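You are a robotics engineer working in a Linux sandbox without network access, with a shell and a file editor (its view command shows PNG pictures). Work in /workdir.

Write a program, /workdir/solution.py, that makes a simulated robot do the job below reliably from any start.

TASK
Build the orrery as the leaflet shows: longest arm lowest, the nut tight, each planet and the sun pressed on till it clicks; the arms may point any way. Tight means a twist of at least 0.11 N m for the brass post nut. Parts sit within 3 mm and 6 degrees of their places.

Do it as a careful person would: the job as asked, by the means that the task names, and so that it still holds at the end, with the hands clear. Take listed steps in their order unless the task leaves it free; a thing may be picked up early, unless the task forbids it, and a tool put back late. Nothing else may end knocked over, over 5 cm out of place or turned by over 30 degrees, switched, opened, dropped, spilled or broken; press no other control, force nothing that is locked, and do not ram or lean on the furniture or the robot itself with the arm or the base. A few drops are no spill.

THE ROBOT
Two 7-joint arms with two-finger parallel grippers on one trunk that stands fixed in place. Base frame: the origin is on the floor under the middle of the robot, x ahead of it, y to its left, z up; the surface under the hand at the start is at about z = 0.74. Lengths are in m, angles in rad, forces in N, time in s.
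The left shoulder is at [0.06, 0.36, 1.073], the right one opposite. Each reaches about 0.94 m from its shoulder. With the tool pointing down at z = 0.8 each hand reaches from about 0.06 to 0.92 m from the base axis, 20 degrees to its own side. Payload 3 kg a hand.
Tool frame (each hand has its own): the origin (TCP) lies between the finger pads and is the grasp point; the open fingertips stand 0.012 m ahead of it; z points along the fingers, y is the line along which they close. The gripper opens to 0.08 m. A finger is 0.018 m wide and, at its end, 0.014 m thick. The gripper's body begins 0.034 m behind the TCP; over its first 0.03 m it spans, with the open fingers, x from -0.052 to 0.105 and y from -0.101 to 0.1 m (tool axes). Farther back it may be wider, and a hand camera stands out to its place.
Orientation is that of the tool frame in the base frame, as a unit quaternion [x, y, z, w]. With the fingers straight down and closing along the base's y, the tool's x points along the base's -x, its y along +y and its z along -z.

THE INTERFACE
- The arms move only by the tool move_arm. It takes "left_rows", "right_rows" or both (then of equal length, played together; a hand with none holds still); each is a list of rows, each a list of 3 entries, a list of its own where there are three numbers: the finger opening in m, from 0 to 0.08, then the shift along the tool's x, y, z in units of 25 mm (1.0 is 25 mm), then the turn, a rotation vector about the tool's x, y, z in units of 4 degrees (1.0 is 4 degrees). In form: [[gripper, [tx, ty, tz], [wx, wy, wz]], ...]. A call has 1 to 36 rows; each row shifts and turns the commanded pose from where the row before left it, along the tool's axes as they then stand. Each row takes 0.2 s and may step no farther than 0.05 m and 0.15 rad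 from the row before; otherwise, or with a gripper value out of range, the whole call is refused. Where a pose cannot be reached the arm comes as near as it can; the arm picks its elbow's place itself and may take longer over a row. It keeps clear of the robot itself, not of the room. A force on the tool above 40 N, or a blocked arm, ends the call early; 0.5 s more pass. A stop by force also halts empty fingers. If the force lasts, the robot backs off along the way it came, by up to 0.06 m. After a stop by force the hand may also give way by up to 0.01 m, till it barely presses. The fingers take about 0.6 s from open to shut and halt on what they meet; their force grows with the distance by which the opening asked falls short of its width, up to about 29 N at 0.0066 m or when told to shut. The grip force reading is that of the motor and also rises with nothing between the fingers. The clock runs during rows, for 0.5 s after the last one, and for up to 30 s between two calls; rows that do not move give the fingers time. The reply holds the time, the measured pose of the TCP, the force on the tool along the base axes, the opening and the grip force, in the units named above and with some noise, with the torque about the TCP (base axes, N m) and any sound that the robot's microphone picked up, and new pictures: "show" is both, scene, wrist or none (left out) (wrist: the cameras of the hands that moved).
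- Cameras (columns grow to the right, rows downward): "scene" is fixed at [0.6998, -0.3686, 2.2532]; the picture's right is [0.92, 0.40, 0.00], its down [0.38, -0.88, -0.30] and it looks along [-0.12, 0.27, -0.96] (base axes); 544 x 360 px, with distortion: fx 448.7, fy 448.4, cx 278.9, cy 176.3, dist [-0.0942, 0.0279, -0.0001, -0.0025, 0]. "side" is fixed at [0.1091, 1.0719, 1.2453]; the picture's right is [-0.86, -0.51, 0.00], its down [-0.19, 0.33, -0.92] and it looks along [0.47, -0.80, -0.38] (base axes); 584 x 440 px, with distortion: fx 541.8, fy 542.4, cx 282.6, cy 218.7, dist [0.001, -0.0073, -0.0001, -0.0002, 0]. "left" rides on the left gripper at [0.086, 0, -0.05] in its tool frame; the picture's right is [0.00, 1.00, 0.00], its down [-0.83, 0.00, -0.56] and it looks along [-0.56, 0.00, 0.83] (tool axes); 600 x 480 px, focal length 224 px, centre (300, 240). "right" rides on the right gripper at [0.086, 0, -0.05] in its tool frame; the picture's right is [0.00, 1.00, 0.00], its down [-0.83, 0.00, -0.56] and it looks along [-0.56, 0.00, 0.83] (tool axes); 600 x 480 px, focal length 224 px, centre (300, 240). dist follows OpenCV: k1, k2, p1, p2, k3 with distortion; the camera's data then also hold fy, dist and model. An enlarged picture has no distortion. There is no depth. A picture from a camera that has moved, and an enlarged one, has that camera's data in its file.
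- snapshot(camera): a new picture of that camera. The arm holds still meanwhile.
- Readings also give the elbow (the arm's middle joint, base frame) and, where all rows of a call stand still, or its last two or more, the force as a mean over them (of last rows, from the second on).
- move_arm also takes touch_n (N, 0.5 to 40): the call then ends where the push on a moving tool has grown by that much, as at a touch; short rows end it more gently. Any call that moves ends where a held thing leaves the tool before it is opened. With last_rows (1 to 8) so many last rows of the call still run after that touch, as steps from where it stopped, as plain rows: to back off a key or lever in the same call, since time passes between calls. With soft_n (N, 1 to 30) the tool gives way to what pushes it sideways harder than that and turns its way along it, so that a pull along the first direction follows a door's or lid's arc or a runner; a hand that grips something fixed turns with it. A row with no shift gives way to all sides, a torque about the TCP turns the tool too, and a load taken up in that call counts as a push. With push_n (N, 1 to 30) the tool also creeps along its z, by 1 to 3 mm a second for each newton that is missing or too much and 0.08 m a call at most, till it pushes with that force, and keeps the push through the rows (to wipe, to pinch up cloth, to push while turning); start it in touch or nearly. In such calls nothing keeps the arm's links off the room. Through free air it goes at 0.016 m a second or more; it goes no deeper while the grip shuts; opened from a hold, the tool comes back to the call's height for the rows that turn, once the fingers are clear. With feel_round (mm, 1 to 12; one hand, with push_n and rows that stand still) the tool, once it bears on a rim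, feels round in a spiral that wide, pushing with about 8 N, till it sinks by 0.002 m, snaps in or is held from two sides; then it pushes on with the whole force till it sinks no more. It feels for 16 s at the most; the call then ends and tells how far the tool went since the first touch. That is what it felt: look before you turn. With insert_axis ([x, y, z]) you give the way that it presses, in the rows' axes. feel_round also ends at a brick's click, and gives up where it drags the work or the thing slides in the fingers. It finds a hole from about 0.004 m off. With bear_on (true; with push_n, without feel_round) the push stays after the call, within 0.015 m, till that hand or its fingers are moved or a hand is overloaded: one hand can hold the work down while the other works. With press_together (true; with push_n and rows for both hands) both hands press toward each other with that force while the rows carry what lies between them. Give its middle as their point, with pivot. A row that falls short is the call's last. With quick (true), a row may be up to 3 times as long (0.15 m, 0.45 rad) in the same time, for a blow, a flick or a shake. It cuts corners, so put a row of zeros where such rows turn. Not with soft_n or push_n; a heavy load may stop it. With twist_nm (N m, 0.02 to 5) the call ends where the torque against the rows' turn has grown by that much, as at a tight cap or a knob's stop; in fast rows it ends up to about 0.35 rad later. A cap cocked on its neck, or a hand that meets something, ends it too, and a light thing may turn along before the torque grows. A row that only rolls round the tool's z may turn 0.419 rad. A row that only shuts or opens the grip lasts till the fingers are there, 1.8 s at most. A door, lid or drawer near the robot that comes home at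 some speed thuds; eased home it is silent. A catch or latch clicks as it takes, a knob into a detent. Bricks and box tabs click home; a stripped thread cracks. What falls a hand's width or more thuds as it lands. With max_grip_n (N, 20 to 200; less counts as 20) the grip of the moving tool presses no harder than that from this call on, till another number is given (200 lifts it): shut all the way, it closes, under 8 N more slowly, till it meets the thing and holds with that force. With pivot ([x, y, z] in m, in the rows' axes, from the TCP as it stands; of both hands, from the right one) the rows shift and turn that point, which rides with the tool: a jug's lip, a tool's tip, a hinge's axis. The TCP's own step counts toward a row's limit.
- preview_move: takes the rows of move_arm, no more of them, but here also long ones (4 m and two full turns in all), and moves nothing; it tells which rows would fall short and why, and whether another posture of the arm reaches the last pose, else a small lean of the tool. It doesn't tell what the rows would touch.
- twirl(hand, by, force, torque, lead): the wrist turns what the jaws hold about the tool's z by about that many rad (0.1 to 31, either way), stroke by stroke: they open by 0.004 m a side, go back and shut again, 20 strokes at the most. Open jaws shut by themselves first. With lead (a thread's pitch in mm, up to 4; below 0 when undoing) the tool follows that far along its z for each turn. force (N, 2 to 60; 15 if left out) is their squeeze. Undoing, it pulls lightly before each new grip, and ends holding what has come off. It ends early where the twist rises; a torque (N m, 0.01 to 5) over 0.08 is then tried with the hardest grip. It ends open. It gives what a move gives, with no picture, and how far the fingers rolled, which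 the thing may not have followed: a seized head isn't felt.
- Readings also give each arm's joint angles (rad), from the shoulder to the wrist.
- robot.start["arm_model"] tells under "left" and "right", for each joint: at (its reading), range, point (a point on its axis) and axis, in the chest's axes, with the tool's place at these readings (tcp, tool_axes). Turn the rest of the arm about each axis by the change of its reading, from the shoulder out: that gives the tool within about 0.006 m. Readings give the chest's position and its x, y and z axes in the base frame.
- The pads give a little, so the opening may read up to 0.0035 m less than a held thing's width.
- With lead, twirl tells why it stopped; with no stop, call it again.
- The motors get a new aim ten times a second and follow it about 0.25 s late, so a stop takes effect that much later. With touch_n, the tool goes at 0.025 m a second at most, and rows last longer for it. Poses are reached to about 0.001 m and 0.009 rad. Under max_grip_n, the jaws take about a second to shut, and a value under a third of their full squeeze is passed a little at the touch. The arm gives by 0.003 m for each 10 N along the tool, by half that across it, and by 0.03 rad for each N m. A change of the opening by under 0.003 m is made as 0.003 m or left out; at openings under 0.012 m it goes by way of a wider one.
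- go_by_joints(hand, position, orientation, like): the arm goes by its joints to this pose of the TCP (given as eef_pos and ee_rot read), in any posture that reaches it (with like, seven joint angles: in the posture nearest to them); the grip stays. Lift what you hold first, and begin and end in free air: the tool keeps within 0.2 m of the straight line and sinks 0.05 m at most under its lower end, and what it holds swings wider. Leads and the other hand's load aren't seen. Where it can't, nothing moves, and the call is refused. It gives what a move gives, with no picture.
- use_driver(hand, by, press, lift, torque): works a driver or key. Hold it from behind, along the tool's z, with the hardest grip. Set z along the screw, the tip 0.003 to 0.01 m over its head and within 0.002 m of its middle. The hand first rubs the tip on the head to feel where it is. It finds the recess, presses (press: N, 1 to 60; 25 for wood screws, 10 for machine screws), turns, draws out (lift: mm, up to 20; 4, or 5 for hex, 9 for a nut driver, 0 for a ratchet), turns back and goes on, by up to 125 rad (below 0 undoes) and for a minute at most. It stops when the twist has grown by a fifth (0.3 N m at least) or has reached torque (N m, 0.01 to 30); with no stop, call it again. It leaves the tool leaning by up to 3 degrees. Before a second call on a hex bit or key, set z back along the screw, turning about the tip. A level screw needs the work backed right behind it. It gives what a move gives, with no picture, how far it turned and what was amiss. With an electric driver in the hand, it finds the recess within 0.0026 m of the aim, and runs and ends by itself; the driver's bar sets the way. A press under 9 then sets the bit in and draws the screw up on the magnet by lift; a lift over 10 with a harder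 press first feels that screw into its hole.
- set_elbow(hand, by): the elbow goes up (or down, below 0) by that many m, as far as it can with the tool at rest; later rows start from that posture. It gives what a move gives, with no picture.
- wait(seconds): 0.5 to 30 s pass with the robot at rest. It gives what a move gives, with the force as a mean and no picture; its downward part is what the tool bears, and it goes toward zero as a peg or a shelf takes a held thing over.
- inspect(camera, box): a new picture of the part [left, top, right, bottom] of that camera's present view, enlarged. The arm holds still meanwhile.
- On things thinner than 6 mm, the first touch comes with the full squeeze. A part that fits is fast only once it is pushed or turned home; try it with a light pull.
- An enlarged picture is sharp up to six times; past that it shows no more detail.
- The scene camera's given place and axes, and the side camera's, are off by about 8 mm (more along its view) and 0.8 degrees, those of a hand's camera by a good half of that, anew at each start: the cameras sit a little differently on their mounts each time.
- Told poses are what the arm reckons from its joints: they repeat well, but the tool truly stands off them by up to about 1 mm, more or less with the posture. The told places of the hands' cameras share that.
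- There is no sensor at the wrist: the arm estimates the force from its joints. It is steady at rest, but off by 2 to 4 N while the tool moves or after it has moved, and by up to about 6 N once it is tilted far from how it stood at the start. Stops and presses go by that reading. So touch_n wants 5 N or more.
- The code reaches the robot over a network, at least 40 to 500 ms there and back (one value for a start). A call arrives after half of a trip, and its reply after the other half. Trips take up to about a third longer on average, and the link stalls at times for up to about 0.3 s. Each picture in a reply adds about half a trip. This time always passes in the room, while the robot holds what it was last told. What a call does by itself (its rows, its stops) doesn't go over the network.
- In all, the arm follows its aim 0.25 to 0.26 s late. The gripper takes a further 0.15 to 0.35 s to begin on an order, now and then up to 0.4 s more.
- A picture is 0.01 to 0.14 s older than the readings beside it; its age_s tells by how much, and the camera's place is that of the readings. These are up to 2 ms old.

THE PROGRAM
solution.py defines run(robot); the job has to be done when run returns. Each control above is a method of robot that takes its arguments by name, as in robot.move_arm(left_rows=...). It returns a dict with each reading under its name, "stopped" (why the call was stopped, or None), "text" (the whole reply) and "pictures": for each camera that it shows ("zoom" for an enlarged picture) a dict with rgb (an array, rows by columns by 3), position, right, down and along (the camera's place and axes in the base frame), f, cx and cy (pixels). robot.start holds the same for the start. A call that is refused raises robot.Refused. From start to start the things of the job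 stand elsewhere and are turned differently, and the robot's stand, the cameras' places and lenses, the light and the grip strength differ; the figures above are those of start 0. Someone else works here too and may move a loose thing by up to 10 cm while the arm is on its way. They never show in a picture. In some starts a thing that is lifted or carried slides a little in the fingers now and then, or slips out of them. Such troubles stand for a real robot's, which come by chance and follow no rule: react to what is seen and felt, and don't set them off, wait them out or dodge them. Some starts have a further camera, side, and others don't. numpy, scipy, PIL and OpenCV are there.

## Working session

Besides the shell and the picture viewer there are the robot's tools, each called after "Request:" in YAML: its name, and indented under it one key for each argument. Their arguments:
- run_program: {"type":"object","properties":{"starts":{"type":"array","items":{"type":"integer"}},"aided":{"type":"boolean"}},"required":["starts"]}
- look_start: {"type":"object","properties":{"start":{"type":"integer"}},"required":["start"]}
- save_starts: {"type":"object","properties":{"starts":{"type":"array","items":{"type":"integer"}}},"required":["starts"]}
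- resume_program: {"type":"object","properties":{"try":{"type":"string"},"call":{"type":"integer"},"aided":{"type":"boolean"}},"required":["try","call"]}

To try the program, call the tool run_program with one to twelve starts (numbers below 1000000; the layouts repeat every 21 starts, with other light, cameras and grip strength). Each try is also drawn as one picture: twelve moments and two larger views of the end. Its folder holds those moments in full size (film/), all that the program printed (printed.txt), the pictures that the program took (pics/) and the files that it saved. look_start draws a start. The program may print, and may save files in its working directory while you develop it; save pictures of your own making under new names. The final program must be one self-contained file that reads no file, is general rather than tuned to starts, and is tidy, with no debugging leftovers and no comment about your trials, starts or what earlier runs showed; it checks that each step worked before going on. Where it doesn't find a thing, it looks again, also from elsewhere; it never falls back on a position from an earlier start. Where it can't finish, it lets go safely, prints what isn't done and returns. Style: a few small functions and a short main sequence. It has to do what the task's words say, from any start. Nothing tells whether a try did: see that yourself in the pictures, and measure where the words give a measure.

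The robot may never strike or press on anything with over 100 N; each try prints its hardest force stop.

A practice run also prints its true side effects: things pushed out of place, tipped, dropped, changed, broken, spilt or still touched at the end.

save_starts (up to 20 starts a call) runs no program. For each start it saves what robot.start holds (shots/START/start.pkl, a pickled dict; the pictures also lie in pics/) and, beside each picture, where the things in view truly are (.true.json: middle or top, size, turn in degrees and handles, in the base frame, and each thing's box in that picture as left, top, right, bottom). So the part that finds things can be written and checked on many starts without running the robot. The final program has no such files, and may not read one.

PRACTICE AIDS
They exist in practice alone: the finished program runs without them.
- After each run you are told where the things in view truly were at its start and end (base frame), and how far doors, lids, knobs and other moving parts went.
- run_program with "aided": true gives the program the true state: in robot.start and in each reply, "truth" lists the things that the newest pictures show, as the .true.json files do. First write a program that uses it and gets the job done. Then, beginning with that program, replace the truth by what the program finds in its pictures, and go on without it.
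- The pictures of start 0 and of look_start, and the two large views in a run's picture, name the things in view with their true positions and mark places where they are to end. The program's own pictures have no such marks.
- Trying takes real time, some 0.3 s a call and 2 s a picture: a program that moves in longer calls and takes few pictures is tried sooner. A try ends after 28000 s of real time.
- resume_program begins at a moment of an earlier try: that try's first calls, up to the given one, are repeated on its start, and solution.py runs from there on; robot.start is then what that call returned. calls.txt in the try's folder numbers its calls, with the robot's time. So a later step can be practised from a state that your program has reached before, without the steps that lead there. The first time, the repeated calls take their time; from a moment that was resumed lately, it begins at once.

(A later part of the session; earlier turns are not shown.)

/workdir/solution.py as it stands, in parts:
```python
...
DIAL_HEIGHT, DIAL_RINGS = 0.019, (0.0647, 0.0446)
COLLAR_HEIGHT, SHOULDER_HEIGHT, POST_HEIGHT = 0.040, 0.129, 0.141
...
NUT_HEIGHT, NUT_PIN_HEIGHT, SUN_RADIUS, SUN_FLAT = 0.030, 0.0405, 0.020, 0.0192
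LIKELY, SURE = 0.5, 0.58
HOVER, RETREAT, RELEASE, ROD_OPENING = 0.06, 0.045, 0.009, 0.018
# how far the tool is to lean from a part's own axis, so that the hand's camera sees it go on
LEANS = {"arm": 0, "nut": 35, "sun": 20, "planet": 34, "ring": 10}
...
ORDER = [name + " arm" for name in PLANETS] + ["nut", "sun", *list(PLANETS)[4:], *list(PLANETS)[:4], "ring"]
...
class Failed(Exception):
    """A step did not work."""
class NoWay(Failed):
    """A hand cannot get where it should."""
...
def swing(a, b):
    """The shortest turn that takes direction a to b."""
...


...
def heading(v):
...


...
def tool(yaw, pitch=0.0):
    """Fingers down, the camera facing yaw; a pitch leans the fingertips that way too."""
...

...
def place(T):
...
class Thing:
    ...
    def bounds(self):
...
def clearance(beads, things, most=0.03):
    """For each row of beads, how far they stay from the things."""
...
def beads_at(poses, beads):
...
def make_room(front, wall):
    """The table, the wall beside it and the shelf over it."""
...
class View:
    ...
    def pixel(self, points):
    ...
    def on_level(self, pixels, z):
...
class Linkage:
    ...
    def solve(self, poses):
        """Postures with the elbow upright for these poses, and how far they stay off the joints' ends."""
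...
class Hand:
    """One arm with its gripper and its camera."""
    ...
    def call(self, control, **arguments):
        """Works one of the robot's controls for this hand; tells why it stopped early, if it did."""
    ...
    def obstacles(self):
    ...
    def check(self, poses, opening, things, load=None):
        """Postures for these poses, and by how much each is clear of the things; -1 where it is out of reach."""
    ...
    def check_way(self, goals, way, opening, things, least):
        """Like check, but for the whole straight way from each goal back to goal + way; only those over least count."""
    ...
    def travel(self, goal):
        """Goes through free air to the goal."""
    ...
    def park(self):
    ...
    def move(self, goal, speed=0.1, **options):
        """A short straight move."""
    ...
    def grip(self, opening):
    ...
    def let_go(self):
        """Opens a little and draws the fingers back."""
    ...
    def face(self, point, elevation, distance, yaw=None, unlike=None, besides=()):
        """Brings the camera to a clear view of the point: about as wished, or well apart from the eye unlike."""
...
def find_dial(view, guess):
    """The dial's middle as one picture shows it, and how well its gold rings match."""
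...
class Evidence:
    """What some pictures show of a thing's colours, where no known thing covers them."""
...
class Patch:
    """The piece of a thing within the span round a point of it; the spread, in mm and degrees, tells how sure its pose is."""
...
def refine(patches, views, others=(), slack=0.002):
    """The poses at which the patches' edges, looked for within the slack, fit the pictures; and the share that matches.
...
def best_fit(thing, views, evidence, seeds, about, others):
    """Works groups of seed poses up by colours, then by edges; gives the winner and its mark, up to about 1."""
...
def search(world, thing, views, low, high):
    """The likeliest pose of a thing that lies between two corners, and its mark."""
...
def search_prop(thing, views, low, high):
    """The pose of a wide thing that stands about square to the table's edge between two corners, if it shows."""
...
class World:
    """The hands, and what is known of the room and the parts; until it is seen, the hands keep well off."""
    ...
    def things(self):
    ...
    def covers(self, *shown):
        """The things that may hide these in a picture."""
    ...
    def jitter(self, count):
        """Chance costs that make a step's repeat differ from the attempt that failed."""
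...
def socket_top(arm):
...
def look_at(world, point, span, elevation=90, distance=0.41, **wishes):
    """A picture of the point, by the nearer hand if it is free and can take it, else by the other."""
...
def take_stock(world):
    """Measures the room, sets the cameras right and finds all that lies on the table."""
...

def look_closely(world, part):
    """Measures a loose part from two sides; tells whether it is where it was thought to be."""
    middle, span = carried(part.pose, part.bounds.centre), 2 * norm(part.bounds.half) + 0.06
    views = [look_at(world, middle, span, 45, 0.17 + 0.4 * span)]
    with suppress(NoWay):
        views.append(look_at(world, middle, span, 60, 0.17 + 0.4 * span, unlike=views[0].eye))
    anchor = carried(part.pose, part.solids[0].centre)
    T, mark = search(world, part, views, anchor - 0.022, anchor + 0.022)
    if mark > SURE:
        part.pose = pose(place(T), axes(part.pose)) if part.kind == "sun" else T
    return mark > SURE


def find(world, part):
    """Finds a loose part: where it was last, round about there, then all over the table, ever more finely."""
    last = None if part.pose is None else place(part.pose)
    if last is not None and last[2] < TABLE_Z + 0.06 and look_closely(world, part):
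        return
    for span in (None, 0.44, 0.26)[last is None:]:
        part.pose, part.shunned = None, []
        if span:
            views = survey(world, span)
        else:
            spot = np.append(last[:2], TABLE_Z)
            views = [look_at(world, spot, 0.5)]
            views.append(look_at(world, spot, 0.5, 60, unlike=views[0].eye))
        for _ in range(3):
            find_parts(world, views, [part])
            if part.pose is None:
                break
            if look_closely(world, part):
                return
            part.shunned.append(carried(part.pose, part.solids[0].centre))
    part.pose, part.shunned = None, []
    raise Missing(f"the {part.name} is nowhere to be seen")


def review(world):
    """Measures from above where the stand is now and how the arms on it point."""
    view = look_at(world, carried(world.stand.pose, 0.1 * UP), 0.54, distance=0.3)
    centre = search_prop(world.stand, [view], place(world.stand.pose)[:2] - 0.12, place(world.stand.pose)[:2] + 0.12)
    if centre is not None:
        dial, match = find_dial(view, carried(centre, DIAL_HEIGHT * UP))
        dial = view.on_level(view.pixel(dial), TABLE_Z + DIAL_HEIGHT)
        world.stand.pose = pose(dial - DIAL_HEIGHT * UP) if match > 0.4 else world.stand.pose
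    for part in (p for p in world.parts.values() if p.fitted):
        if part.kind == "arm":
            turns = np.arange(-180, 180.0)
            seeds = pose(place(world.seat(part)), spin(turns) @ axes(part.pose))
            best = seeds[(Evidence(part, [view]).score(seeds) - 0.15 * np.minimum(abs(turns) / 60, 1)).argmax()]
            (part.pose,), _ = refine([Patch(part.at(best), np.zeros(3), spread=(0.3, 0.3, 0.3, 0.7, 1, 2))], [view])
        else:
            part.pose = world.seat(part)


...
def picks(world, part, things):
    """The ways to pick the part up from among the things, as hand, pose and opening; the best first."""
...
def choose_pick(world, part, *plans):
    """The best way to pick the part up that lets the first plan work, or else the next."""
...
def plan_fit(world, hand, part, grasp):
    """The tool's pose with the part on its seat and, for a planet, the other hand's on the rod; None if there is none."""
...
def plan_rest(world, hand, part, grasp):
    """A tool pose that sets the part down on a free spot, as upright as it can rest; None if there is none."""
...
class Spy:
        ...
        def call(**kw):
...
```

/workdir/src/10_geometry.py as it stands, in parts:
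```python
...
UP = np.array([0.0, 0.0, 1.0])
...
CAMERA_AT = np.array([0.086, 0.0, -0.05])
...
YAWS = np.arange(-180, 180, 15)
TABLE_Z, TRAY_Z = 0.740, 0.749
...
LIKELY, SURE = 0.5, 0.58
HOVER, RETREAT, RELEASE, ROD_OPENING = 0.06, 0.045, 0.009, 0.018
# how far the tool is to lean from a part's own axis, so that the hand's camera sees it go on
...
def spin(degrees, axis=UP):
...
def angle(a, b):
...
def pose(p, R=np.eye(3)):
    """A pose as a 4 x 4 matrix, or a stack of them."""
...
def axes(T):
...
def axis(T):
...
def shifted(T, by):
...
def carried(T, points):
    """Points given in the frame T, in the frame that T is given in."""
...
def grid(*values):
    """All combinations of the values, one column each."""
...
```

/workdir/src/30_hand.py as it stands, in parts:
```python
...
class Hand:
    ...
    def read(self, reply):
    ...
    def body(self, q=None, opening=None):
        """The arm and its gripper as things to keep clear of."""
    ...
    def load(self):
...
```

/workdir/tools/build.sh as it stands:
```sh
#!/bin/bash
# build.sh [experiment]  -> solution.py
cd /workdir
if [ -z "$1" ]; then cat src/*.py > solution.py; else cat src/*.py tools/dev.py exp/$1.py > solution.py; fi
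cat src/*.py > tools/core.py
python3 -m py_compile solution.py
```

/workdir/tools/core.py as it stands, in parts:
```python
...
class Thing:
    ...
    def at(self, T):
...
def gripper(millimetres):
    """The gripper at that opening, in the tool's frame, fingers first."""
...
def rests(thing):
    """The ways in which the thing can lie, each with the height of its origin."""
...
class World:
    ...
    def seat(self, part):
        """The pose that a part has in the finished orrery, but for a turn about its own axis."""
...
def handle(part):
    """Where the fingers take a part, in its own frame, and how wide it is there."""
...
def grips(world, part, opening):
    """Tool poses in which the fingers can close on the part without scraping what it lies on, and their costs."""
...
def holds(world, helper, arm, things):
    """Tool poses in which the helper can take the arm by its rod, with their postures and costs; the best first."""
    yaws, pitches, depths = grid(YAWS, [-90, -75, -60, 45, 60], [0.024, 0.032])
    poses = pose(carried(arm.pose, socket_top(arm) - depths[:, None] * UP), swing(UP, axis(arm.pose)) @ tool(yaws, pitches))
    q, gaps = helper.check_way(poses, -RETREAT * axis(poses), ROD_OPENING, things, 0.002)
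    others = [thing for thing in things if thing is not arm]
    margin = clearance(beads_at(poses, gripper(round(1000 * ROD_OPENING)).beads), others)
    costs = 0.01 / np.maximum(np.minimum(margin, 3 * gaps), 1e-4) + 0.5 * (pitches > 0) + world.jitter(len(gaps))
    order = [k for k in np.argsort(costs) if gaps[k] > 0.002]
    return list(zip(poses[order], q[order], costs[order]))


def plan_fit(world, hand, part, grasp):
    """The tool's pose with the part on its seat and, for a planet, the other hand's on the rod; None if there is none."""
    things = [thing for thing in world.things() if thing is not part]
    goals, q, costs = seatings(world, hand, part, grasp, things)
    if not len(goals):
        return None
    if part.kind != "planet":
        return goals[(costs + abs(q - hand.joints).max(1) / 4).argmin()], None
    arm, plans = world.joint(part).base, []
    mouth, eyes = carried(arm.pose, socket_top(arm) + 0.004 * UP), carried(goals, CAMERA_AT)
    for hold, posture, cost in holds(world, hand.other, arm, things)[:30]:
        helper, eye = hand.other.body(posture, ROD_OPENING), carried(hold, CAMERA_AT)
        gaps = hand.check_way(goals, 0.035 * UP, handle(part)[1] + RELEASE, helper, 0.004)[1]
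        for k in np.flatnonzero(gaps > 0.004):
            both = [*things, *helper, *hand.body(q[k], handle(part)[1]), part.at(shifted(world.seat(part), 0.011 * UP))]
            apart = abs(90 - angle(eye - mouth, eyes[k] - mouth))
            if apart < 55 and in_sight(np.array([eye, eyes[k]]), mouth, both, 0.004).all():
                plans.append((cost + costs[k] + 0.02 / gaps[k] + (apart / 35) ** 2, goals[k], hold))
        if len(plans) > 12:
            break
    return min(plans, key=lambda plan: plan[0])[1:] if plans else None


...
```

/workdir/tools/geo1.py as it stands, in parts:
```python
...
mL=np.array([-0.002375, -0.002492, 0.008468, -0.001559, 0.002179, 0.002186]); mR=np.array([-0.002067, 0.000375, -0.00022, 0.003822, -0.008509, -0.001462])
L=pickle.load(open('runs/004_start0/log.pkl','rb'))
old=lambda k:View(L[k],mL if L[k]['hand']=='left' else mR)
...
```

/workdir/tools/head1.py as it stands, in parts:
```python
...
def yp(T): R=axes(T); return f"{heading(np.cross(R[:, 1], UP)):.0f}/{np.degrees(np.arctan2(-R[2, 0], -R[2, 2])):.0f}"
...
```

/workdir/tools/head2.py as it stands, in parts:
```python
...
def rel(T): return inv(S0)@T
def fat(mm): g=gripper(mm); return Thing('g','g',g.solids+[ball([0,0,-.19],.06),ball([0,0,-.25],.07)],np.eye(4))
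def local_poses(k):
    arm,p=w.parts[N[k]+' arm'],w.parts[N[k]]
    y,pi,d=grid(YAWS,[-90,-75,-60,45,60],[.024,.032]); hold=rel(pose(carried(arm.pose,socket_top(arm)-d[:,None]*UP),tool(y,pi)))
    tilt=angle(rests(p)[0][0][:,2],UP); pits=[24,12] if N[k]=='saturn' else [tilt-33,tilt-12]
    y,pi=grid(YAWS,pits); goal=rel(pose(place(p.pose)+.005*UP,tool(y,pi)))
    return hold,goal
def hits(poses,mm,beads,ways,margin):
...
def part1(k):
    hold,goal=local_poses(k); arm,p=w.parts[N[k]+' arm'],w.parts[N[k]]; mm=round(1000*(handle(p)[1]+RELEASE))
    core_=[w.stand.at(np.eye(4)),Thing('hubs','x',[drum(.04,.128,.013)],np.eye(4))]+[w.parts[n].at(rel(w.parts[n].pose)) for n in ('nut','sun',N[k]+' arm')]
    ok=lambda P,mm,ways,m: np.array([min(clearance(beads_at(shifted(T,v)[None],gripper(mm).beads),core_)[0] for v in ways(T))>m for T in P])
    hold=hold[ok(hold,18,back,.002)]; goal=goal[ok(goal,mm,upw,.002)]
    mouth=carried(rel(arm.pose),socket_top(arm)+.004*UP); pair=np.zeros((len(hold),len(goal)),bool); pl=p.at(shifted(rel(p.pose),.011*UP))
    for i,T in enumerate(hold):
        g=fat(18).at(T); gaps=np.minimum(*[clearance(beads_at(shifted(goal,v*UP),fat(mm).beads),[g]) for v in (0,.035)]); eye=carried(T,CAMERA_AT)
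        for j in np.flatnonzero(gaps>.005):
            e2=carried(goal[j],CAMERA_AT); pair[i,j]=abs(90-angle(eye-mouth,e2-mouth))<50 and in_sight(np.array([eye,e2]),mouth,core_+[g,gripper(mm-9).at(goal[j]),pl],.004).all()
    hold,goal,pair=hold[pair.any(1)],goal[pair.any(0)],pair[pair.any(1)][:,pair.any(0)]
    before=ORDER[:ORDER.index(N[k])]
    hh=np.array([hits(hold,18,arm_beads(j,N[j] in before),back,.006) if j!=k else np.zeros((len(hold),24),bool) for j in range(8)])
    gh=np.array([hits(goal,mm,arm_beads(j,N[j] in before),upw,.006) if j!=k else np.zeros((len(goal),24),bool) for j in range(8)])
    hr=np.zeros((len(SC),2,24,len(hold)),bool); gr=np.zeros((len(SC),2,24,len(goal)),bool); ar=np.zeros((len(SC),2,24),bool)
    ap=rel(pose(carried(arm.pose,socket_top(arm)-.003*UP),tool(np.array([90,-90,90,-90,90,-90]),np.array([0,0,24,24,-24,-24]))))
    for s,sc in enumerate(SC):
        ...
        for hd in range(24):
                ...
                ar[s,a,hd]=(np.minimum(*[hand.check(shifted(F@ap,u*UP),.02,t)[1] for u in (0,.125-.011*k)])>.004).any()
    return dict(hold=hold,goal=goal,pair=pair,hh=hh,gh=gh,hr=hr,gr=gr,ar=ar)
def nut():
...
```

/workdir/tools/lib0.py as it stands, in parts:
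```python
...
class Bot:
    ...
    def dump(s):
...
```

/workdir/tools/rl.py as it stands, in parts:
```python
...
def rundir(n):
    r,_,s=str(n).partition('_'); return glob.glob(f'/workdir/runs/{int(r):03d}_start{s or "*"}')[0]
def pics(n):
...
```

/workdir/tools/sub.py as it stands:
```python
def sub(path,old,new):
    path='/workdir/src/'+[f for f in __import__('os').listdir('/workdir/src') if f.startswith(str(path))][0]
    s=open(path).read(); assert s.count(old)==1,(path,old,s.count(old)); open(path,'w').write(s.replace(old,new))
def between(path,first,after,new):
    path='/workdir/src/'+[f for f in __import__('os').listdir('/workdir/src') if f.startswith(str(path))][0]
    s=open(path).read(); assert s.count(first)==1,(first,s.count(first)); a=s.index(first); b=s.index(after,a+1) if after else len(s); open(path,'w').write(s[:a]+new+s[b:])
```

```bash
cd /workdir/tools && python3 - <<'EOF'
from sub import *
sub(10,"0.06, 0.045, 0.009, 0.018","0.06, 0.045, 0.009, 0.015")
sub(60,"grid(YAWS, [-90, -75, -60, 45, 60], [0.024, 0.032])","grid(YAWS, [-100, -90, -82, 35, 45], [0.024, 0.032])")
sub(60,"""            both = [*things, *helper, *hand.body(q[k], handle(part)[1]), part.at(shifted(world.seat(part), 0.011 * UP))]
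""","""            over = shifted(goals[k], 0.011 * UP)
            both = [*things, *helper, gripper(round(1000 * handle(part)[1])).at(over), part.at(over @ grasp)]
""")
sub(60,"carried(goals, CAMERA_AT)","carried(goals, CAMERA_AT) + 0.011 * UP")
s=open('head2.py').read()
s=s.replace("[-90,-75,-60,45,60]","[-100,-90,-82,35,45]").replace("18,","15,").replace("fat(18)","fat(15)").replace(".018",".015")
a=s.index("    tilt=angle"); b=s.index("    return hold,goal")
s=s[:a]+"""    R,hgt=rests(p)[0]; q=p.at(pose([.5,.5+1,TABLE_Z+hgt],R)); P,c=grips(w,q,handle(p)[1]+.016); G=inv(q.pose)@P
    u=(axis(q.pose)@axes(P)); pit=np.degrees(np.arctan2(-u[:,0],-u[:,2])); want=[24,12] if N[k]=='saturn' else angle(R[:,2],UP)-np.array([33,12])
    G=[G[(abs(pit-x)+100*abs(u[:,1])).argmin()] for x in want]
    goal=np.array([rel(p.pose)@pose(np.zeros(3),spin(y))@g for y in YAWS for g in G])
"""+s[b:]
s=s.replace("gripper(mm-9).at(goal[j])","gripper(mm-9).at(shifted(goal[j],.011*UP))").replace("e2=carried(goal[j],CAMERA_AT)","e2=carried(goal[j],CAMERA_AT)+.011*UP")
s=s.replace("return dict(hold=hold","print(N[k],sorted({yp(T) for T in hold},key=lambda s:(s.split('/')[1],int(s.split('/')[0]))) if k==7 else '',[yp(T) for T in goal] if k==7 else '')\n    return dict(hold=hold")
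open('head2.py','w').write(s)
EOF
./build.sh survey; export OMP_NUM_THREADS=1; (timeout 570 python3 head2.py 7 5 3 1 nut &  timeout 570 python3 head2.py 6 4 2 0; wait)
cat > head3.py <<'EOF'
import pickle,numpy as np,sys
D=[pickle.load(open(f'/tmp/head_{k}.pkl','rb')) for k in range(8)]; NUT=pickle.load(open('/tmp/head_nut.pkl','rb')); H=np.arange(-180,180,15)
N='nep ura sat jup mar ear ven mer'.split(); L=[.223,.199,.164,.124,.098,.078,.058,.04]
def counts(t):
    out=np.zeros((9,5,2))
    for k,d in enumerate(D):
        dh=(np.array(t)-t[k]+12)%24; hok=~d['hh'][np.arange(8),:,dh].any(0); gok=~d['gh'][np.arange(8),:,dh].any(0)
        hr=d['hr'][:,::-1,t[k]]&hok; gr=d['gr'][:,:,t[k]]&gok; out[k]=((hr@d['pair'].astype(float))*gr).sum(-1)
    out[8]=(NUT['gr']&~NUT['gh'][np.arange(8),:,t].any(0)).sum(-1)
    return out
def score(t):
    c=counts(t); f=1-.55**np.sqrt(c); s=(f.max(2)*3+f.min(2)).sum()-8*(c.max(2)==0).sum()-1.0*(c==0).sum()
    for k,d in enumerate(D):
        a=d['ar'][:,:,t[k]]; s-=(~a).sum()*1.0+8*(~a.any(1)).sum()
        if k<2: s-=6*(~a[:,k]).sum()
    s-=50*((t[0]-t[1])%24 in (0,1,23))
    return s
def show(t):
    print(round(score(t),1),H[t].tolist()); c=counts(t).astype(int)
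    print('  '+' | '.join(f"{n} "+' '.join(f'{min(a,9)}{min(b,9)}' for a,b in c[k]) for k,n in enumerate(N+['nut'])))
    print('  arms bad',[(N[k],s,'lr'[a]) for k in range(8) for s in range(5) for a in range(2) if not D[k]['ar'][s,a,t[k]]])
if __name__=='__main__':
    r=np.random.default_rng(int(sys.argv[1])); found={}
    for rep in range(12):
        t=r.integers(0,24,8); s=score(t)
        for T in np.geomspace(25,.5,6000):
            u=t.copy(); m=r.random(); k=r.integers(8)
            if m<.4: u[k]=r.integers(24)
            elif m<.6: u[k]=(u[r.integers(8)]+12*r.integers(2))%24
            elif m<.9: u[k]=(u[k]+r.choice([-1,1]))%24
            else: u=(u+r.choice([-1,1]))%24
            v=score(u)
            if v>s+T*np.log(r.random()): t,s=u,v
        found[tuple(t)]=s
    for t in sorted(found,key=found.get)[-3:]: show(np.array(t))
EOF
python3 head3.py 0 & python3 head3.py 1; wait
```

```text
mercury ['-75/-100', '-60/-100', '60/-100', '75/-100', '-75/-82', '75/-82', '-75/-90', '75/-90'] ['-150/38', '-150/59', '-135/38', '-135/59', '135/38', '135/59', '150/38', '150/59']
7 {'goal': (8, 4, 4), 'pair': (8, 8)} 14s
venus  
6 {'goal': (26, 4, 4), 'pair': (74, 26)} 35s
earth  
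5 {'goal': (30, 4, 4), 'pair': (78, 30)} 35s
mars  
4 {'goal': (28, 4, 4), 'pair': (78, 28)} 36s
jupiter  
3 {'goal': (40, 4, 4), 'pair': (60, 40)} 39s
saturn  
2 {'goal': (48, 4, 4), 'pair': (68, 48)} 40s
uranus  
1 {'goal': (48, 4, 4), 'pair': (114, 48)} 50s
nut {'goal': (72, 4, 4)} 2s
neptune  
0 {'goal': (48, 4, 4), 'pair': (130, 48)} 50s
128.4 [-180, -150, -180, -150, -180, -150, 0, 165]
  nep 99 99 99 99 99 | ura 99 99 99 99 99 | sat 99 09 99 09 09 | jup 99 99 90 90 90 | mar 99 09 99 09 09 | ear 94 99 90 90 90 | ven 99 99 99 99 99 | mer 03 04 03 03 04 | nut 77 74 13 01 22
  arms bad []
128.9 [-180, -150, 165, -150, 165, -150, 15, 165]
  nep 99 99 99 99 99 | ura 99 99 99 99 99 | sat 99 99 99 99 09 | jup 99 99 90 90 90 | mar 09 09 09 09 09 | ear 99 99 90 90 90 | ven 99 99 99 90 99 | mer 04 04 04 04 04 | nut 99 96 15 03 34
  arms bad [('ven', 3, 'r')]
129.9 [-165, 165, -150, -135, 165, -135, 0, 165]
  nep 99 99 99 99 99 | ura 99 99 99 99 99 | sat 99 99 99 99 99 | jup 99 78 94 30 76 | mar 09 09 09 09 09 | ear 92 99 90 90 90 | ven 99 99 99 09 99 | mer 04 04 04 04 04 | nut 77 74 13 01 22
  arms bad []
130.0 [-150, -180, -150, -150, 135, -150, 0, 135]
  nep 99 99 99 99 99 | ura 99 99 99 99 99 | sat 99 99 90 90 90 | jup 55 77 70 70 70 | mar 99 99 99 99 99 | ear 98 99 90 90 90 | ven 99 99 99 90 99 | mer 03 02 04 02 04 | nut 88 67 06 04 15
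  arms bad []
130.2 [-180, -150, 165, -150, 165, -150, 0, 150]
  nep 99 99 99 99 99 | ura 99 99 99 99 99 | sat 99 99 99 99 09 | jup 99 99 90 90 90 | mar 09 09 09 09 09 | ear 99 99 90 90 90 | ven 99 99 99 96 99 | mer 04 04 04 04 04 | nut 99 77 06 04 25
  arms bad []
131.2 [-180, -150, 150, -150, 150, -150, 0, 150]
  nep 99 99 99 99 99 | ura 99 99 99 99 99 | sat 99 99 99 99 99 | jup 99 99 90 90 90 | mar 09 09 09 09 09 | ear 99 99 90 90 90 | ven 99 99 99 96 99 | mer 03 04 04 04 04 | nut 99 77 06 04 25
  arms bad []
```

```bash
cd /workdir
cat > src/70_steps.py <<'EOF'
# ---------------------------------------------------------------- taking and setting down

def pick(world, hand, part, goal, opening):
    """Comes down over the part, takes it and lifts it."""
    hand.other.park()
    hand.grip(opening)
    hand.travel(shifted(goal, HOVER * UP))
    hand.move(goal, touch_n=9)
    point, width = handle(part)
    if place(hand.pose)[2] < place(goal)[2] + 0.003:
        hand.grip(0)
    if not -0.007 < hand.width - width < 0.003:
        hand.grip(opening)
        hand.move(shifted(goal, HOVER * UP))
        raise Failed(f"the fingers did not get the {part.name}")
    grasp = inv(hand.pose) @ part.pose
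    hand.held, hand.grasp = part, shifted(grasp, -carried(grasp, point) * [0, 1, 0])
    on_post = norm(place(part.pose)[:2] - place(world.stand.pose)[:2]) < 0.008
    rise = max(HOVER, on_post * (TABLE_Z + POST_HEIGHT + 0.01 - place(part.pose)[2]))
    if hand.move(shifted(hand.aim, rise * UP), touch_n=12):
        hand.move(goal, touch_n=9)
        hand.let_go()
        raise Failed(f"the {part.name} is caught")


def lay_down(world, hand):
    """Sets the held part down on a free spot."""
    hand.other.park()
    plan = plan_rest(world, hand, hand.held, hand.grasp)
    if not plan:
        raise NoWay(f"there is no place to set the {hand.held.name} down")
    hand.travel(shifted(plan[0], HOVER * UP))
    hand.move(plan[0], touch_n=9)
    hand.let_go()


def clear_site(world):
    """Moves aside the loose parts that the arms to come would shut in or knock against."""
    for part in (world.parts[name] for name in ORDER):
        ghosts = world.ghosts(part)
        if part.fitted or part.pose is None or not ghosts:
            continue
        gap = clearance(beads_at(part.pose[None], part.beads), ghosts, 0.12)[0]
        if gap < 0.008 or gap < 0.12 and not picks(world, part, [t for t in world.things() if t.kind == "room" or t.fitted] + ghosts):
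            with suppress(NoWay):
                find(world, part)
                hand, goal, opening = choose_pick(world, part, plan_rest)
                pick(world, hand, part, goal, opening)
                lay_down(world, hand)
                find(world, part)


# ---------------------------------------------------------------- putting together

def watch(world, hand):
    """Measures the held part and what it goes onto, with both hands' cameras."""
    part, joint = hand.held, world.joint(hand.held)
    mouth = carried(joint.seat, joint.tip + joint.depth * UP)
    middle = (carried(joint.base.pose, mouth) + carried(part.pose, joint.tip)) / 2
    views = [eye.look(middle, 0.045 + max(2 * handle(part)[1], 0.03)) for eye in (hand, hand.other)]
    part.pose, others, grip = views[0].tool @ hand.grasp, world.covers(part, joint.base), handle(part)[0]
    turns = spin(np.arange(-180, 180, 6) * (part.kind != "sun"), views[0].tool[:3, 1])
    slid = pose(carried(part.pose, grip) - turns @ axes(part.pose) @ grip, turns @ axes(part.pose))
    part.pose, mark = best_fit(part, views, Evidence(part, views, others), [part.pose[None], slid], grip, others + [joint.base])
    base = Patch(joint.base, mouth, 0.035, (2, 2, 2, 2, 2, 0.1) if part.kind in ("planet", "ring") else (2, 2, 0.5, 0.1, 0.1, 0.1))
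    (joint.base.pose,), match = refine([base], views, others + [part], 0.004)
    (part.pose, joint.base.pose), both = refine([Patch(part, joint.tip), base], views, others + [part, joint.base], 0.001)
    hand.grasp = inv(views[0].tool) @ part.pose
    print("watch", round(mark, 2), round(match, 2), round(both, 2))
    if both < 0.35:
        raise Failed(f"the {part.name} cannot be made out in the fingers")


def offset(world, part):
    """The part's seat, turned as the part is; how far its leading point is from its place, and how far it leans."""
    seat, tip = world.seat(part), world.joint(part).tip
    seat = pose(place(seat), swing(axis(part.pose), axis(seat)) @ axes(part.pose))
    return seat, carried(inv(seat), carried(part.pose, tip)) - tip, angle(axis(part.pose), axis(seat))


def line_up(world, hand, bias=np.zeros(3)):
    """Brings the held part to 3 mm over what it goes onto; gives the tool's pose with the part on its seat."""
    part, depth = hand.held, world.joint(hand.held).depth
    for k in range(6):
        watch(world, hand)
        seat, miss, lean = offset(world, part)
        print("miss", np.round(1000 * (miss - bias - depth * UP), 2), round(lean, 1))
        if norm((miss - bias)[:2]) < 0.0003 + 0.0001 * k and lean < 2 + 0.3 * k and miss[2] < depth + 0.006:
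            return hand.aim @ inv(hand.grasp @ pose(-(miss[2]) * UP * -1)) @ hand.grasp if False else shifted(hand.aim, -miss[2] * axis(seat))
        above = [seat @ pose(bias + (depth + gap) * UP) @ inv(hand.grasp) for gap in (0.011, 0.003)]
        if hand.check(np.array(above), hand.width, [t for t in hand.obstacles() if t is not world.joint(part).base])[1].min() < 0:
            raise NoWay(f"the {part.name} has turned too far in the fingers")
        hand.move(above[0], 0.04)
        hand.move(above[1], 0.012)
    raise Failed(f"the {part.name} cannot be lined up")


def slide_on(world, hand):
    """Slides an arm down the post, with a look to see that its hub has passed the shoulder below the thread."""
    arm = hand.held
    past = world.joint(arm).depth - (POST_HEIGHT - SHOULDER_HEIGHT) - 0.008
    for bias in np.array([[0.5, 0, 0], [1, 0, 0], [0.3, 0.6, 0], [0.3, -0.6, 0]]) / 1000:
        home = line_up(world, hand, bias)
        over = hand.aim
        hand.move(shifted(home, past * UP), 0.015, touch_n=9)
        watch(world, hand)
        print("past", np.round(1000 * (offset(world, arm)[1] - past * UP), 1))
        if abs(offset(world, arm)[1][2] - past) < 0.003:
            return hand.move(shifted(home, -0.008 * socket_top(arm)[0] * UP), touch_n=10)
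        hand.move(shifted(over, 0.006 * UP), 0.03)
    raise Failed(f"the {arm.name} does not slide onto the post")


def set_on(world, hand):
    """Lowers the nut onto the start of the thread, or the ring to just over Saturn's flange."""
    hand.move(shifted(line_up(world, hand), (0.008 if hand.held.kind == "nut" else 0.001) * UP), 0.012, touch_n=8)


def press_on(world, hand):
    """Presses the sun or a planet on, in small steps, till it clicks."""
    home, up = line_up(world, hand), axis(world.seat(hand.held))
    rest, world.told = hand.force, ""
    for height in np.arange(world.joint(hand.held).depth, -0.016, -0.0015):
        hand.move(shifted(home, height * up), 0.012)
        if "snap" in world.told:
            return hand.move(home, 0.02)
        if (hand.force - rest) @ up > 30:
            break
    raise Failed(f"the {hand.held.name} did not click")


def steady(world, helper, arm, hold):
    """Takes the arm by its rod, so that it cannot give way."""
    within = inv(arm.pose) @ hold
    helper.grip(ROD_OPENING)
    helper.travel(shifted(hold, -RETREAT * axis(hold)))
    measure_arm(world, arm, [helper.look(carried(arm.pose, socket_top(arm) - 0.03 * UP), 0.13)], 12)
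    hold = arm.pose @ within
    for back in (0.02, 0):
        helper.move(shifted(hold, -back * axis(hold)), 0.03)
    helper.grip(0)
    if not 0.002 < helper.width < 0.012:
        raise Failed(f"the fingers did not get the {arm.name}")


def put_on(world, hand, goal, hold):
    """Carries the held part to the orrery and puts it on, while the other hand watches or steadies the arm."""
    part, joint, helper = hand.held, world.joint(hand.held), hand.other
    above = shifted(goal, (joint.depth + 0.022) * UP)
    mouth = carried(world.seat(part), joint.tip + joint.depth * UP)
    try:
        if hold is not None:
            steady(world, helper, joint.base, hold)
        hand.travel(above)
        if hold is None:
            helper.face(mouth, 25, 0.2, unlike=carried(above, CAMERA_AT), besides=hand.body(hand.linkage.solve(goal[None])[0][0]))
        try:
            {"arm": slide_on, "nut": set_on, "ring": set_on}.get(part.kind, press_on)(world, hand)
            hand.let_go()
        except Failed:
            hand.move(shifted(hand.aim, (place(above) - place(hand.aim))[2] * UP), 0.03)
            raise
    finally:
        if hold is not None and helper.opening == 0:
            helper.let_go()


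def tighten(world, nut):
    """Takes the nut from straight above and turns it down till it is tight."""
    point = carried(nut.pose, (NUT_HEIGHT - 0.002) * UP)
    poses, opening = pose(point, tool(YAWS)), handle(nut)[1] + 0.008
    options = [(gap + 0.001 * world.jitter(1)[0] - 0.002 * abs(q[6]), hand, T) for hand in world.hands
               for T, q, gap in zip(poses, *hand.check_way(poses, HOVER * UP, opening, world.things(), 0.001)) if gap > 0.001]
    if not options:
        raise NoWay("no hand gets at the nut")
    _, hand, goal = max(options, key=lambda option: option[0])
    hand.other.park()
    hand.grip(opening)
    hand.travel(shifted(goal, 0.035 * UP))
    (nut.pose,), _ = refine([Patch(nut, NUT_HEIGHT * UP, spread=(2, 2, 0.1, 0.5, 0.5, 0.1))], [hand.look(point, 0.08)], world.covers(nut), 0.003)
    goal = pose(carried(nut.pose, (NUT_HEIGHT - 0.002) * UP), axes(goal))
    hand.move(shifted(goal, 0.02 * UP), 0.04)
    hand.move(goal, 0.015, touch_n=9)
    tight = 0
    for _ in range(6):
        if tight < 2:
            world.told = ""
            hand.call("twirl", hand=hand.side, by=20, force=20, torque=TORQUE, lead=1.5)
            tight += "rose to the torque" in world.told
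    hand.aim = hand.pose
    hand.grip(opening)
    hand.move(shifted(hand.aim, HOVER * UP), 0.05)
    return tight == 2


def seated(world, part):
    """Looks from two sides whether the part sits on its seat; where it hangs near it instead, notes its pose."""
    joint, seat = world.joint(part), world.seat(part)
    middle, span = carried(seat, part.bounds.centre), 2 * norm(part.bounds.half) + 0.06
    views = two_looks(world, middle, span, 25, 35)
    others = world.covers(part, joint.base)
    turns, rises = grid(np.arange(-45, 46, 3) * (part.kind == "arm"), np.arange(0, joint.depth + 0.002, 0.002))
    seeds = seat @ pose(rises[:, None] * UP, spin(turns))
    T, mark = best_fit(part, views, Evidence(part, views, others), [seat[None], seeds], joint.tip, others + [joint.base])
    print("seated mark", round(mark, 2))
    if mark < SURE - 0.08:
        return False
    part.pose = T
    if part.kind in ("planet", "ring"):
        (joint.base.pose,), _ = refine([Patch(joint.base, place(joint.seat), 0.06)], views, others + [part], 0.004)
    _, miss, lean = offset(world, part)
    print("seated", np.round(1000 * miss, 1), round(lean, 1))
    return norm(miss[:2]) < 0.003 and miss[2] < 0.0025 and lean < 5.5
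EOF
cat > src/90_main.py <<'EOF'


# ---------------------------------------------------------------- the job

def mount(world, part):
    """One go at a part: puts it on, or sets it down where the next go has a better chance."""
    find(world, part)
    hand, goal, opening = choose_pick(world, part, plan_fit, plan_rest)
    pick(world, hand, part, goal, opening)
    for _ in range(3):
        plan = plan_fit(world, hand, part, hand.grasp)
        if not plan:
            break
        try:
            return put_on(world, hand, *plan)
        except Failed as trouble:
            if not hand.held:
                raise
            print(f"Trying again: {trouble}.")
            world.setbacks += 1
    lay_down(world, hand)


def build(world, part):
    """Goes at a part till it is seen to sit on its seat."""
    world.setbacks = 0
    for _ in range(8):
        try:
            if part.kind == "arm":
                clear_site(world)
            mount(world, part)
        except Failed as trouble:
            print(f"Trying again: {trouble}.")
            world.setbacks += 1
        if part.pose is not None and norm(place(part.pose) - place(world.seat(part))) < 0.15 and place(part.pose)[2] > TABLE_Z + 0.03:
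            if part.kind == "nut":
                tighten(world, part)
            review(world)
            if seated(world, part):
                part.fitted = True
                return
    raise Failed(f"the {part.name} would not go on")
EOF
cd tools && python3 - <<'EOF'
from sub import *
sub(70,"return hand.aim @ inv(hand.grasp @ pose(-(miss[2]) * UP * -1)) @ hand.grasp if False else shifted(hand.aim, -miss[2] * axis(seat))","return shifted(hand.aim, -miss[2] * axis(seat))")
sub(10,"LIKELY, SURE = 0.5, 0.58\n","LIKELY, SURE = 0.5, 0.58\nTORQUE = 0.2\n")
for n,a,b in (("0.0105",150,180),("0.011",-150,-150),("0.013",180,150),("0.016",0,-150),("0.0075",180,150),("0.0095",0,-150),("0.009",180,0),("0.007",0,150)):
    sub(10,f" {n}, {a})",f" {n}, {b})")
between(50,"def look_closely(","def find(",'''def two_looks(world, point, span, *elevations):
    """Close pictures of a point from two sides, or from one where there is no second."""
    views = [look_at(world, point, span, elevations[0], 0.17 + 0.4 * span)]
    with suppress(NoWay):
        views.append(look_at(world, point, span, elevations[1], 0.17 + 0.4 * span, unlike=views[0].eye))
    return views


def look_closely(world, part):
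    """Measures a loose part; tells whether it is about where it was thought to be."""
    views = two_looks(world, carried(part.pose, part.bounds.centre), 2 * norm(part.bounds.half) + 0.06, 45, 60)
    anchor = carried(part.pose, part.solids[0].centre)
    T, mark = search(world, part, views, anchor - 0.022, anchor + 0.022)
    print("close", part.name, round(mark, 2))
    if mark > SURE:
        part.pose = pose(place(T), axes(part.pose)) if part.kind == "sun" else T
    return mark > SURE


''')
sub(50,"    if last is not None and last[2] < TABLE_Z + 0.06 and look_closely(world, part):","    if last is not None and look_closely(world, part):")
between(50,"def review(",None,'''def measure_arm(world, arm, views, most):
    """Measures how an arm on the post points and droops; it may have swivelled by at most so many degrees."""
    turns = np.arange(-most, most, 0.5)
    seeds = pose(place(world.seat(arm)), spin(turns) @ axes(arm.pose))
    arm.pose = seeds[(Evidence(arm, views).score(seeds) - 0.15 * np.minimum(abs(turns) / 60, 1)).argmax()]
    for slack in (0.005, 0.002):
        patch = Patch(arm, np.zeros(3), spread=(0.3, 0.3, 0.3, 0.7, 1, 2))
        (arm.pose,), match = refine([patch], views, world.covers(arm), slack)
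    print("arm", arm.name, round(match, 2), round(heading(arm.pose[:3, 0]), 1), np.round(np.degrees(arm.pose[2, :2]), 1))


def review(world):
    """Measures from above where the stand is now and how the arms on it point."""
    view = look_at(world, carried(world.stand.pose, 0.1 * UP), 0.54, distance=0.3)
    centre = search_prop(world.stand, [view], place(world.stand.pose)[:2] - 0.12, place(world.stand.pose)[:2] + 0.12)
    if centre is not None:
        dial, match = find_dial(view, carried(centre, DIAL_HEIGHT * UP))
        dial = view.on_level(view.pixel(dial), TABLE_Z + DIAL_HEIGHT)
        world.stand.pose = pose(dial - DIAL_HEIGHT * UP) if match > 0.4 else world.stand.pose
        print("dial", round(match, 2), np.round(dial, 4))
    for part in (world.parts[name] for name in ORDER if world.parts[name].fitted):
        if part.kind == "arm":
            measure_arm(world, part, [view], 180)
        else:
            part.pose = world.seat(part)


''')
EOF
cat > ../exp/full.py <<'EOF'
def save_state(w):
    return dict(parts={n:(p.pose,p.fitted) for n,p in w.parts.items()},props=[p.pose for p in w.props],corner=w.corner,mount={h.side:h.mount for h in w.hands},cast={h.side:h.cast for h in w.hands})
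def load_state(w,d):
    for n,(T,f) in d['parts'].items(): w.parts[n].pose=None if T is None else np.array(T); w.parts[n].fitted=f
    for p,T in zip(w.props,d['props']): p.pose=None if T is None else np.array(T)
    w.corner=np.array(d['corner']); w.room=make_room(*w.corner[:2]); w.unseen=[]
    for h in w.hands: h.mount,h.cast=np.array(d['mount'][h.side]),np.array(d['cast'][h.side])
STATE=None; STEPS=ORDER; BASE=0
#CONFIG
def go(robot):
    w=World(robot); robot.n=BASE; states={}; looks={}
    look=Hand.look
    def keep(h,point,span):
        v=look(h,point,span); looks[robot.pic]=dict(side=h.side,own=(h.joints,h.width),other=(h.other.joints,h.other.width),depth=v.f/v.scale,point=point,state=save_state(w),held=[(k.side,k.held.name,k.grasp) for k in w.hands if k.held]); return v
    Hand.look=keep
    try:
        if STATE: load_state(w,STATE)
        else: take_stock(w); print('STOCK missing',[n for n,p in w.parts.items() if p.pose is None])
        for name in STEPS:
            if w.parts[name].fitted: continue
            states[robot.n]=save_state(w); print('STEP',name,'at call',robot.n)
            build(w,w.parts[name])
        states[robot.n]=save_state(w); print('DONE at call',robot.n)
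    finally:
        pickle.dump(dict(states=states,looks=looks,start={k:v for k,v in robot.start.items() if k!='pictures'},truth=robot.truth),open('log.pkl','wb'))
EOF
cat > mk.py <<'EOF'
"""mk.py [RUN_START CALL] [python lines...]: builds solution.py with exp/full.py, resuming from a saved state."""
import sys,os,pickle,glob,numpy as np
a=sys.argv[1:]; cfg=''
def plain(x):
    if isinstance(x,dict): return {k:plain(v) for k,v in x.items()}
    if isinstance(x,(list,tuple)): return [plain(v) for v in x]
    return x.tolist() if isinstance(x,(np.ndarray,np.generic)) else x
if a and a[0][0].isdigit():
    r,_,s=a[0].partition('_'); d=pickle.load(open(glob.glob(f'/workdir/runs/{int(r):03d}_start{s or "*"}')[0]+'/log.pkl','rb'))
    cfg=f"STATE={plain(d['states'][int(a[1])])!r}; BASE={a[1]}\n"; a=a[2:]
open('/workdir/exp/cur.py','w').write(open('/workdir/exp/full.py').read().replace('#CONFIG',cfg+'\n'.join(a)))
os.system('/workdir/tools/build.sh cur')
EOF
python3 mk.py "STEPS=ORDER[:3]"; python3 -m pyflakes ../solution.py 2>/dev/null | head
```

```text
(no output)
```

Request:
run_program:
  starts: [1]
  aided: true

```text
start 1: the program ran to its end; ended at 1483 s after 867 calls; force stops 0; side effects: none; picture: runs/039_start1/film.png
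truly, at the start (base frame, m): orrery stand middle [0.602, 0.115, 0.811], turned 12.0 degrees; blue neptune arm middle [0.58, 0.342, 0.808], turned 0.0 degrees; teal uranus arm middle [0.568, -0.102, 0.802], turned 0.0 degrees; yellow saturn arm middle [0.655, 0.392, 0.796], turned 180.0 degrees; brown jupiter arm middle [0.909, -0.241, 0.78], turned -89.0 degrees; red mars arm middle [0.518, 0.442, 0.787], turned 0.0 degrees; green earth arm middle [0.608, -0.151, 0.781], turned -14.0 degrees; white venus arm middle [0.644, 0.283, 0.767], turned 163.0 degrees; grey mercury arm middle [0.45, -0.194, 0.771], turned -141.0 degrees; cream planet ring middle [0.723, -0.272, 0.76], turned -90.0 degrees; blue neptune ball middle [0.471, -0.346, 0.748], turned -21.0 degrees; teal uranus ball middle [0.574, 0.282, 0.749], turned -3.0 degrees; yellow saturn ball middle [0.537, -0.03, 0.758], turned 61.0 degrees; brown jupiter ball middle [0.525, 0.258, 0.753], turned -17.0 degrees; red mars ball middle [0.776, -0.012, 0.746], turned -163.0 degrees; green earth ball middle [0.49, 0.227, 0.747], turned 124.0 degrees
truly, at the end (base frame, m): orrery stand middle [0.619, 0.194, 0.811], turned 11.0 degrees; blue neptune arm middle [0.49, 0.094, 0.799], turned 158.0 degrees; teal uranus arm middle [0.568, -0.102, 0.802], turned 0.0 degrees; yellow saturn arm middle [0.655, 0.392, 0.796], turned -180.0 degrees; brown jupiter arm middle [0.909, -0.241, 0.78], turned -89.0 degrees; red mars arm middle [0.518, 0.442, 0.787], turned 0.0 degrees; green earth arm middle [0.608, -0.151, 0.781], turned -14.0 degrees; white venus arm middle [0.644, 0.283, 0.767], turned 163.0 degrees; grey mercury arm middle [0.45, -0.194, 0.771], turned -141.0 degrees; cream planet ring middle [0.723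, -0.272, 0.76], turned -90.0 degrees; blue neptune ball middle [0.471, -0.346, 0.748], turned -21.0 degrees; teal uranus ball middle [0.574, 0.282, 0.749], turned -3.0 degrees; yellow saturn ball middle [0.46, 0.208, 0.759], turned 77.0 degrees; brown jupiter ball middle [0.525, 0.258, 0.753], turned -17.0 degrees; red mars ball middle [0.776, -0.012, 0.746], turned -163.0 degrees; green earth ball middle [0.551, -0.216, 0.756], turned 119.0 degrees
12  
#862 t=1473 L go_b  [0.6051, 0.0389, 1.1279] y-30 p-10 F [-1, 0, -1] w 0.0211  
#863 pic344 left  
dial 0.22 [0.6582 0.1587 0.759 ]
#864 t=1478 L go_b  [0.5588, 0.1914, 1.0392] y-120 p26 F [-1, 1, -1] w 0.0211  
#865 pic345 left  
#866 t=1482 L go_b  [0.3939, 0.0992, 1.1097] y-30 p20 F [-1, 3, 0] w 0.0211  
#867 pic346 left  
seated mark 0.34
FAILED Failed('the neptune arm would not go on')
```

```bash
cd /workdir; grep -n -v '^#' runs/039_start1/printed.txt | grep -v ': *$' | head -70 | cut -c1-150
```

```text
60:STOCK missing []
61:STEP neptune arm at call 59
67:close neptune arm 0.84
77:watch 0.69 0.39 0.72
78:miss [ 0.74  5.53 21.48] 1.2
83:watch 0.56 0.64 0.79
84:miss [0.93 1.45 3.83] 0.2
89:watch 0.57 0.56 0.77
90:miss [0.58 4.24 5.54] 0.2
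95:watch 0.63 0.54 0.73
96:miss [1.22 2.67 4.39] 0.3
101:watch 0.55 0.45 0.71
102:miss [1.08 2.59 4.7 ] 0.2
107:watch 0.54 0.39 0.68
108:miss [0.58 4.7  6.56] 0.1
112:Trying again: the neptune arm cannot be lined up.
117:watch 0.67 0.22 0.58
118:miss [-2.45 -5.86 23.26] 0.5
123:watch 0.71 0.37 0.68
124:miss [ 0.95 -1.01  6.57] 0.5
129:watch 0.71 0.37 0.71
130:miss [-0.68  0.37  6.01] 0.8
135:watch 0.72 0.39 0.72
136:miss [0.39 0.07 5.39] 0.4
140:watch 0.5 0.39 0.45
141:past [-10.   -2.4  20.8]
145:watch 0.56 0.41 0.53
146:miss [ 1.93 -0.74  5.82] 0.9
151:watch 0.72 0.47 0.76
152:miss [ 1.72 -1.13  3.89] 0.3
157:watch 0.72 0.49 0.79
158:miss [1.57 0.45 3.95] 0.2
163:watch 0.71 0.5 0.77
164:miss [ 1.87 -1.3   3.16] 0.1
169:watch 0.72 0.52 0.8
170:miss [0.9  0.59 3.12] 0.2
175:watch 0.72 0.58 0.81
176:miss [1.36 0.58 4.18] 0.1
180:Trying again: the neptune arm cannot be lined up.
185:watch 0.66 0.39 0.65
186:miss [-0.8  2.2 23.3] 0.2
191:watch 0.7 0.5 0.76
192:miss [-0.87  3.03  6.2 ] 0.2
197:watch 0.71 0.38 0.75
198:miss [0.21 1.03 5.29] 0.3
203:watch 0.71 0.46 0.75
204:miss [0.64 1.1  5.26] 0.2
209:watch 0.71 0.45 0.74
210:miss [-0.01  1.89  5.85] 0.2
215:watch 0.71 0.42 0.72
216:miss [0.33 0.53 5.56] 0.5
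220:watch 0.48 0.39 0.41
221:past [-9.5 -2.6 20.4]
225:watch 0.4 0.43 0.3
227:Trying again: the neptune arm cannot be made out in the fingers.
238:close earth 0.74
255:close earth 0.76
260:close neptune arm 0.83
273:watch 0.63 0.44 0.59
274:miss [ 3.26 -2.27 18.17] 0.8
279:watch 0.53 0.43 0.71
280:miss [-1.73 -4.23  3.18] 0.1
285:watch 0.52 0.34 0.64
286:miss [-1.61 -4.02  3.33] 0.2
291:watch 0.56 0.42 0.64
292:miss [-1.13 -1.03  4.34] 0.2
297:watch 0.53 0.39 0.62
298:miss [-1.08 -0.35  4.97] 0.2
303:watch 0.5 0.46 0.63
304:miss [-0.97 -0.44  4.23] 0.2
```

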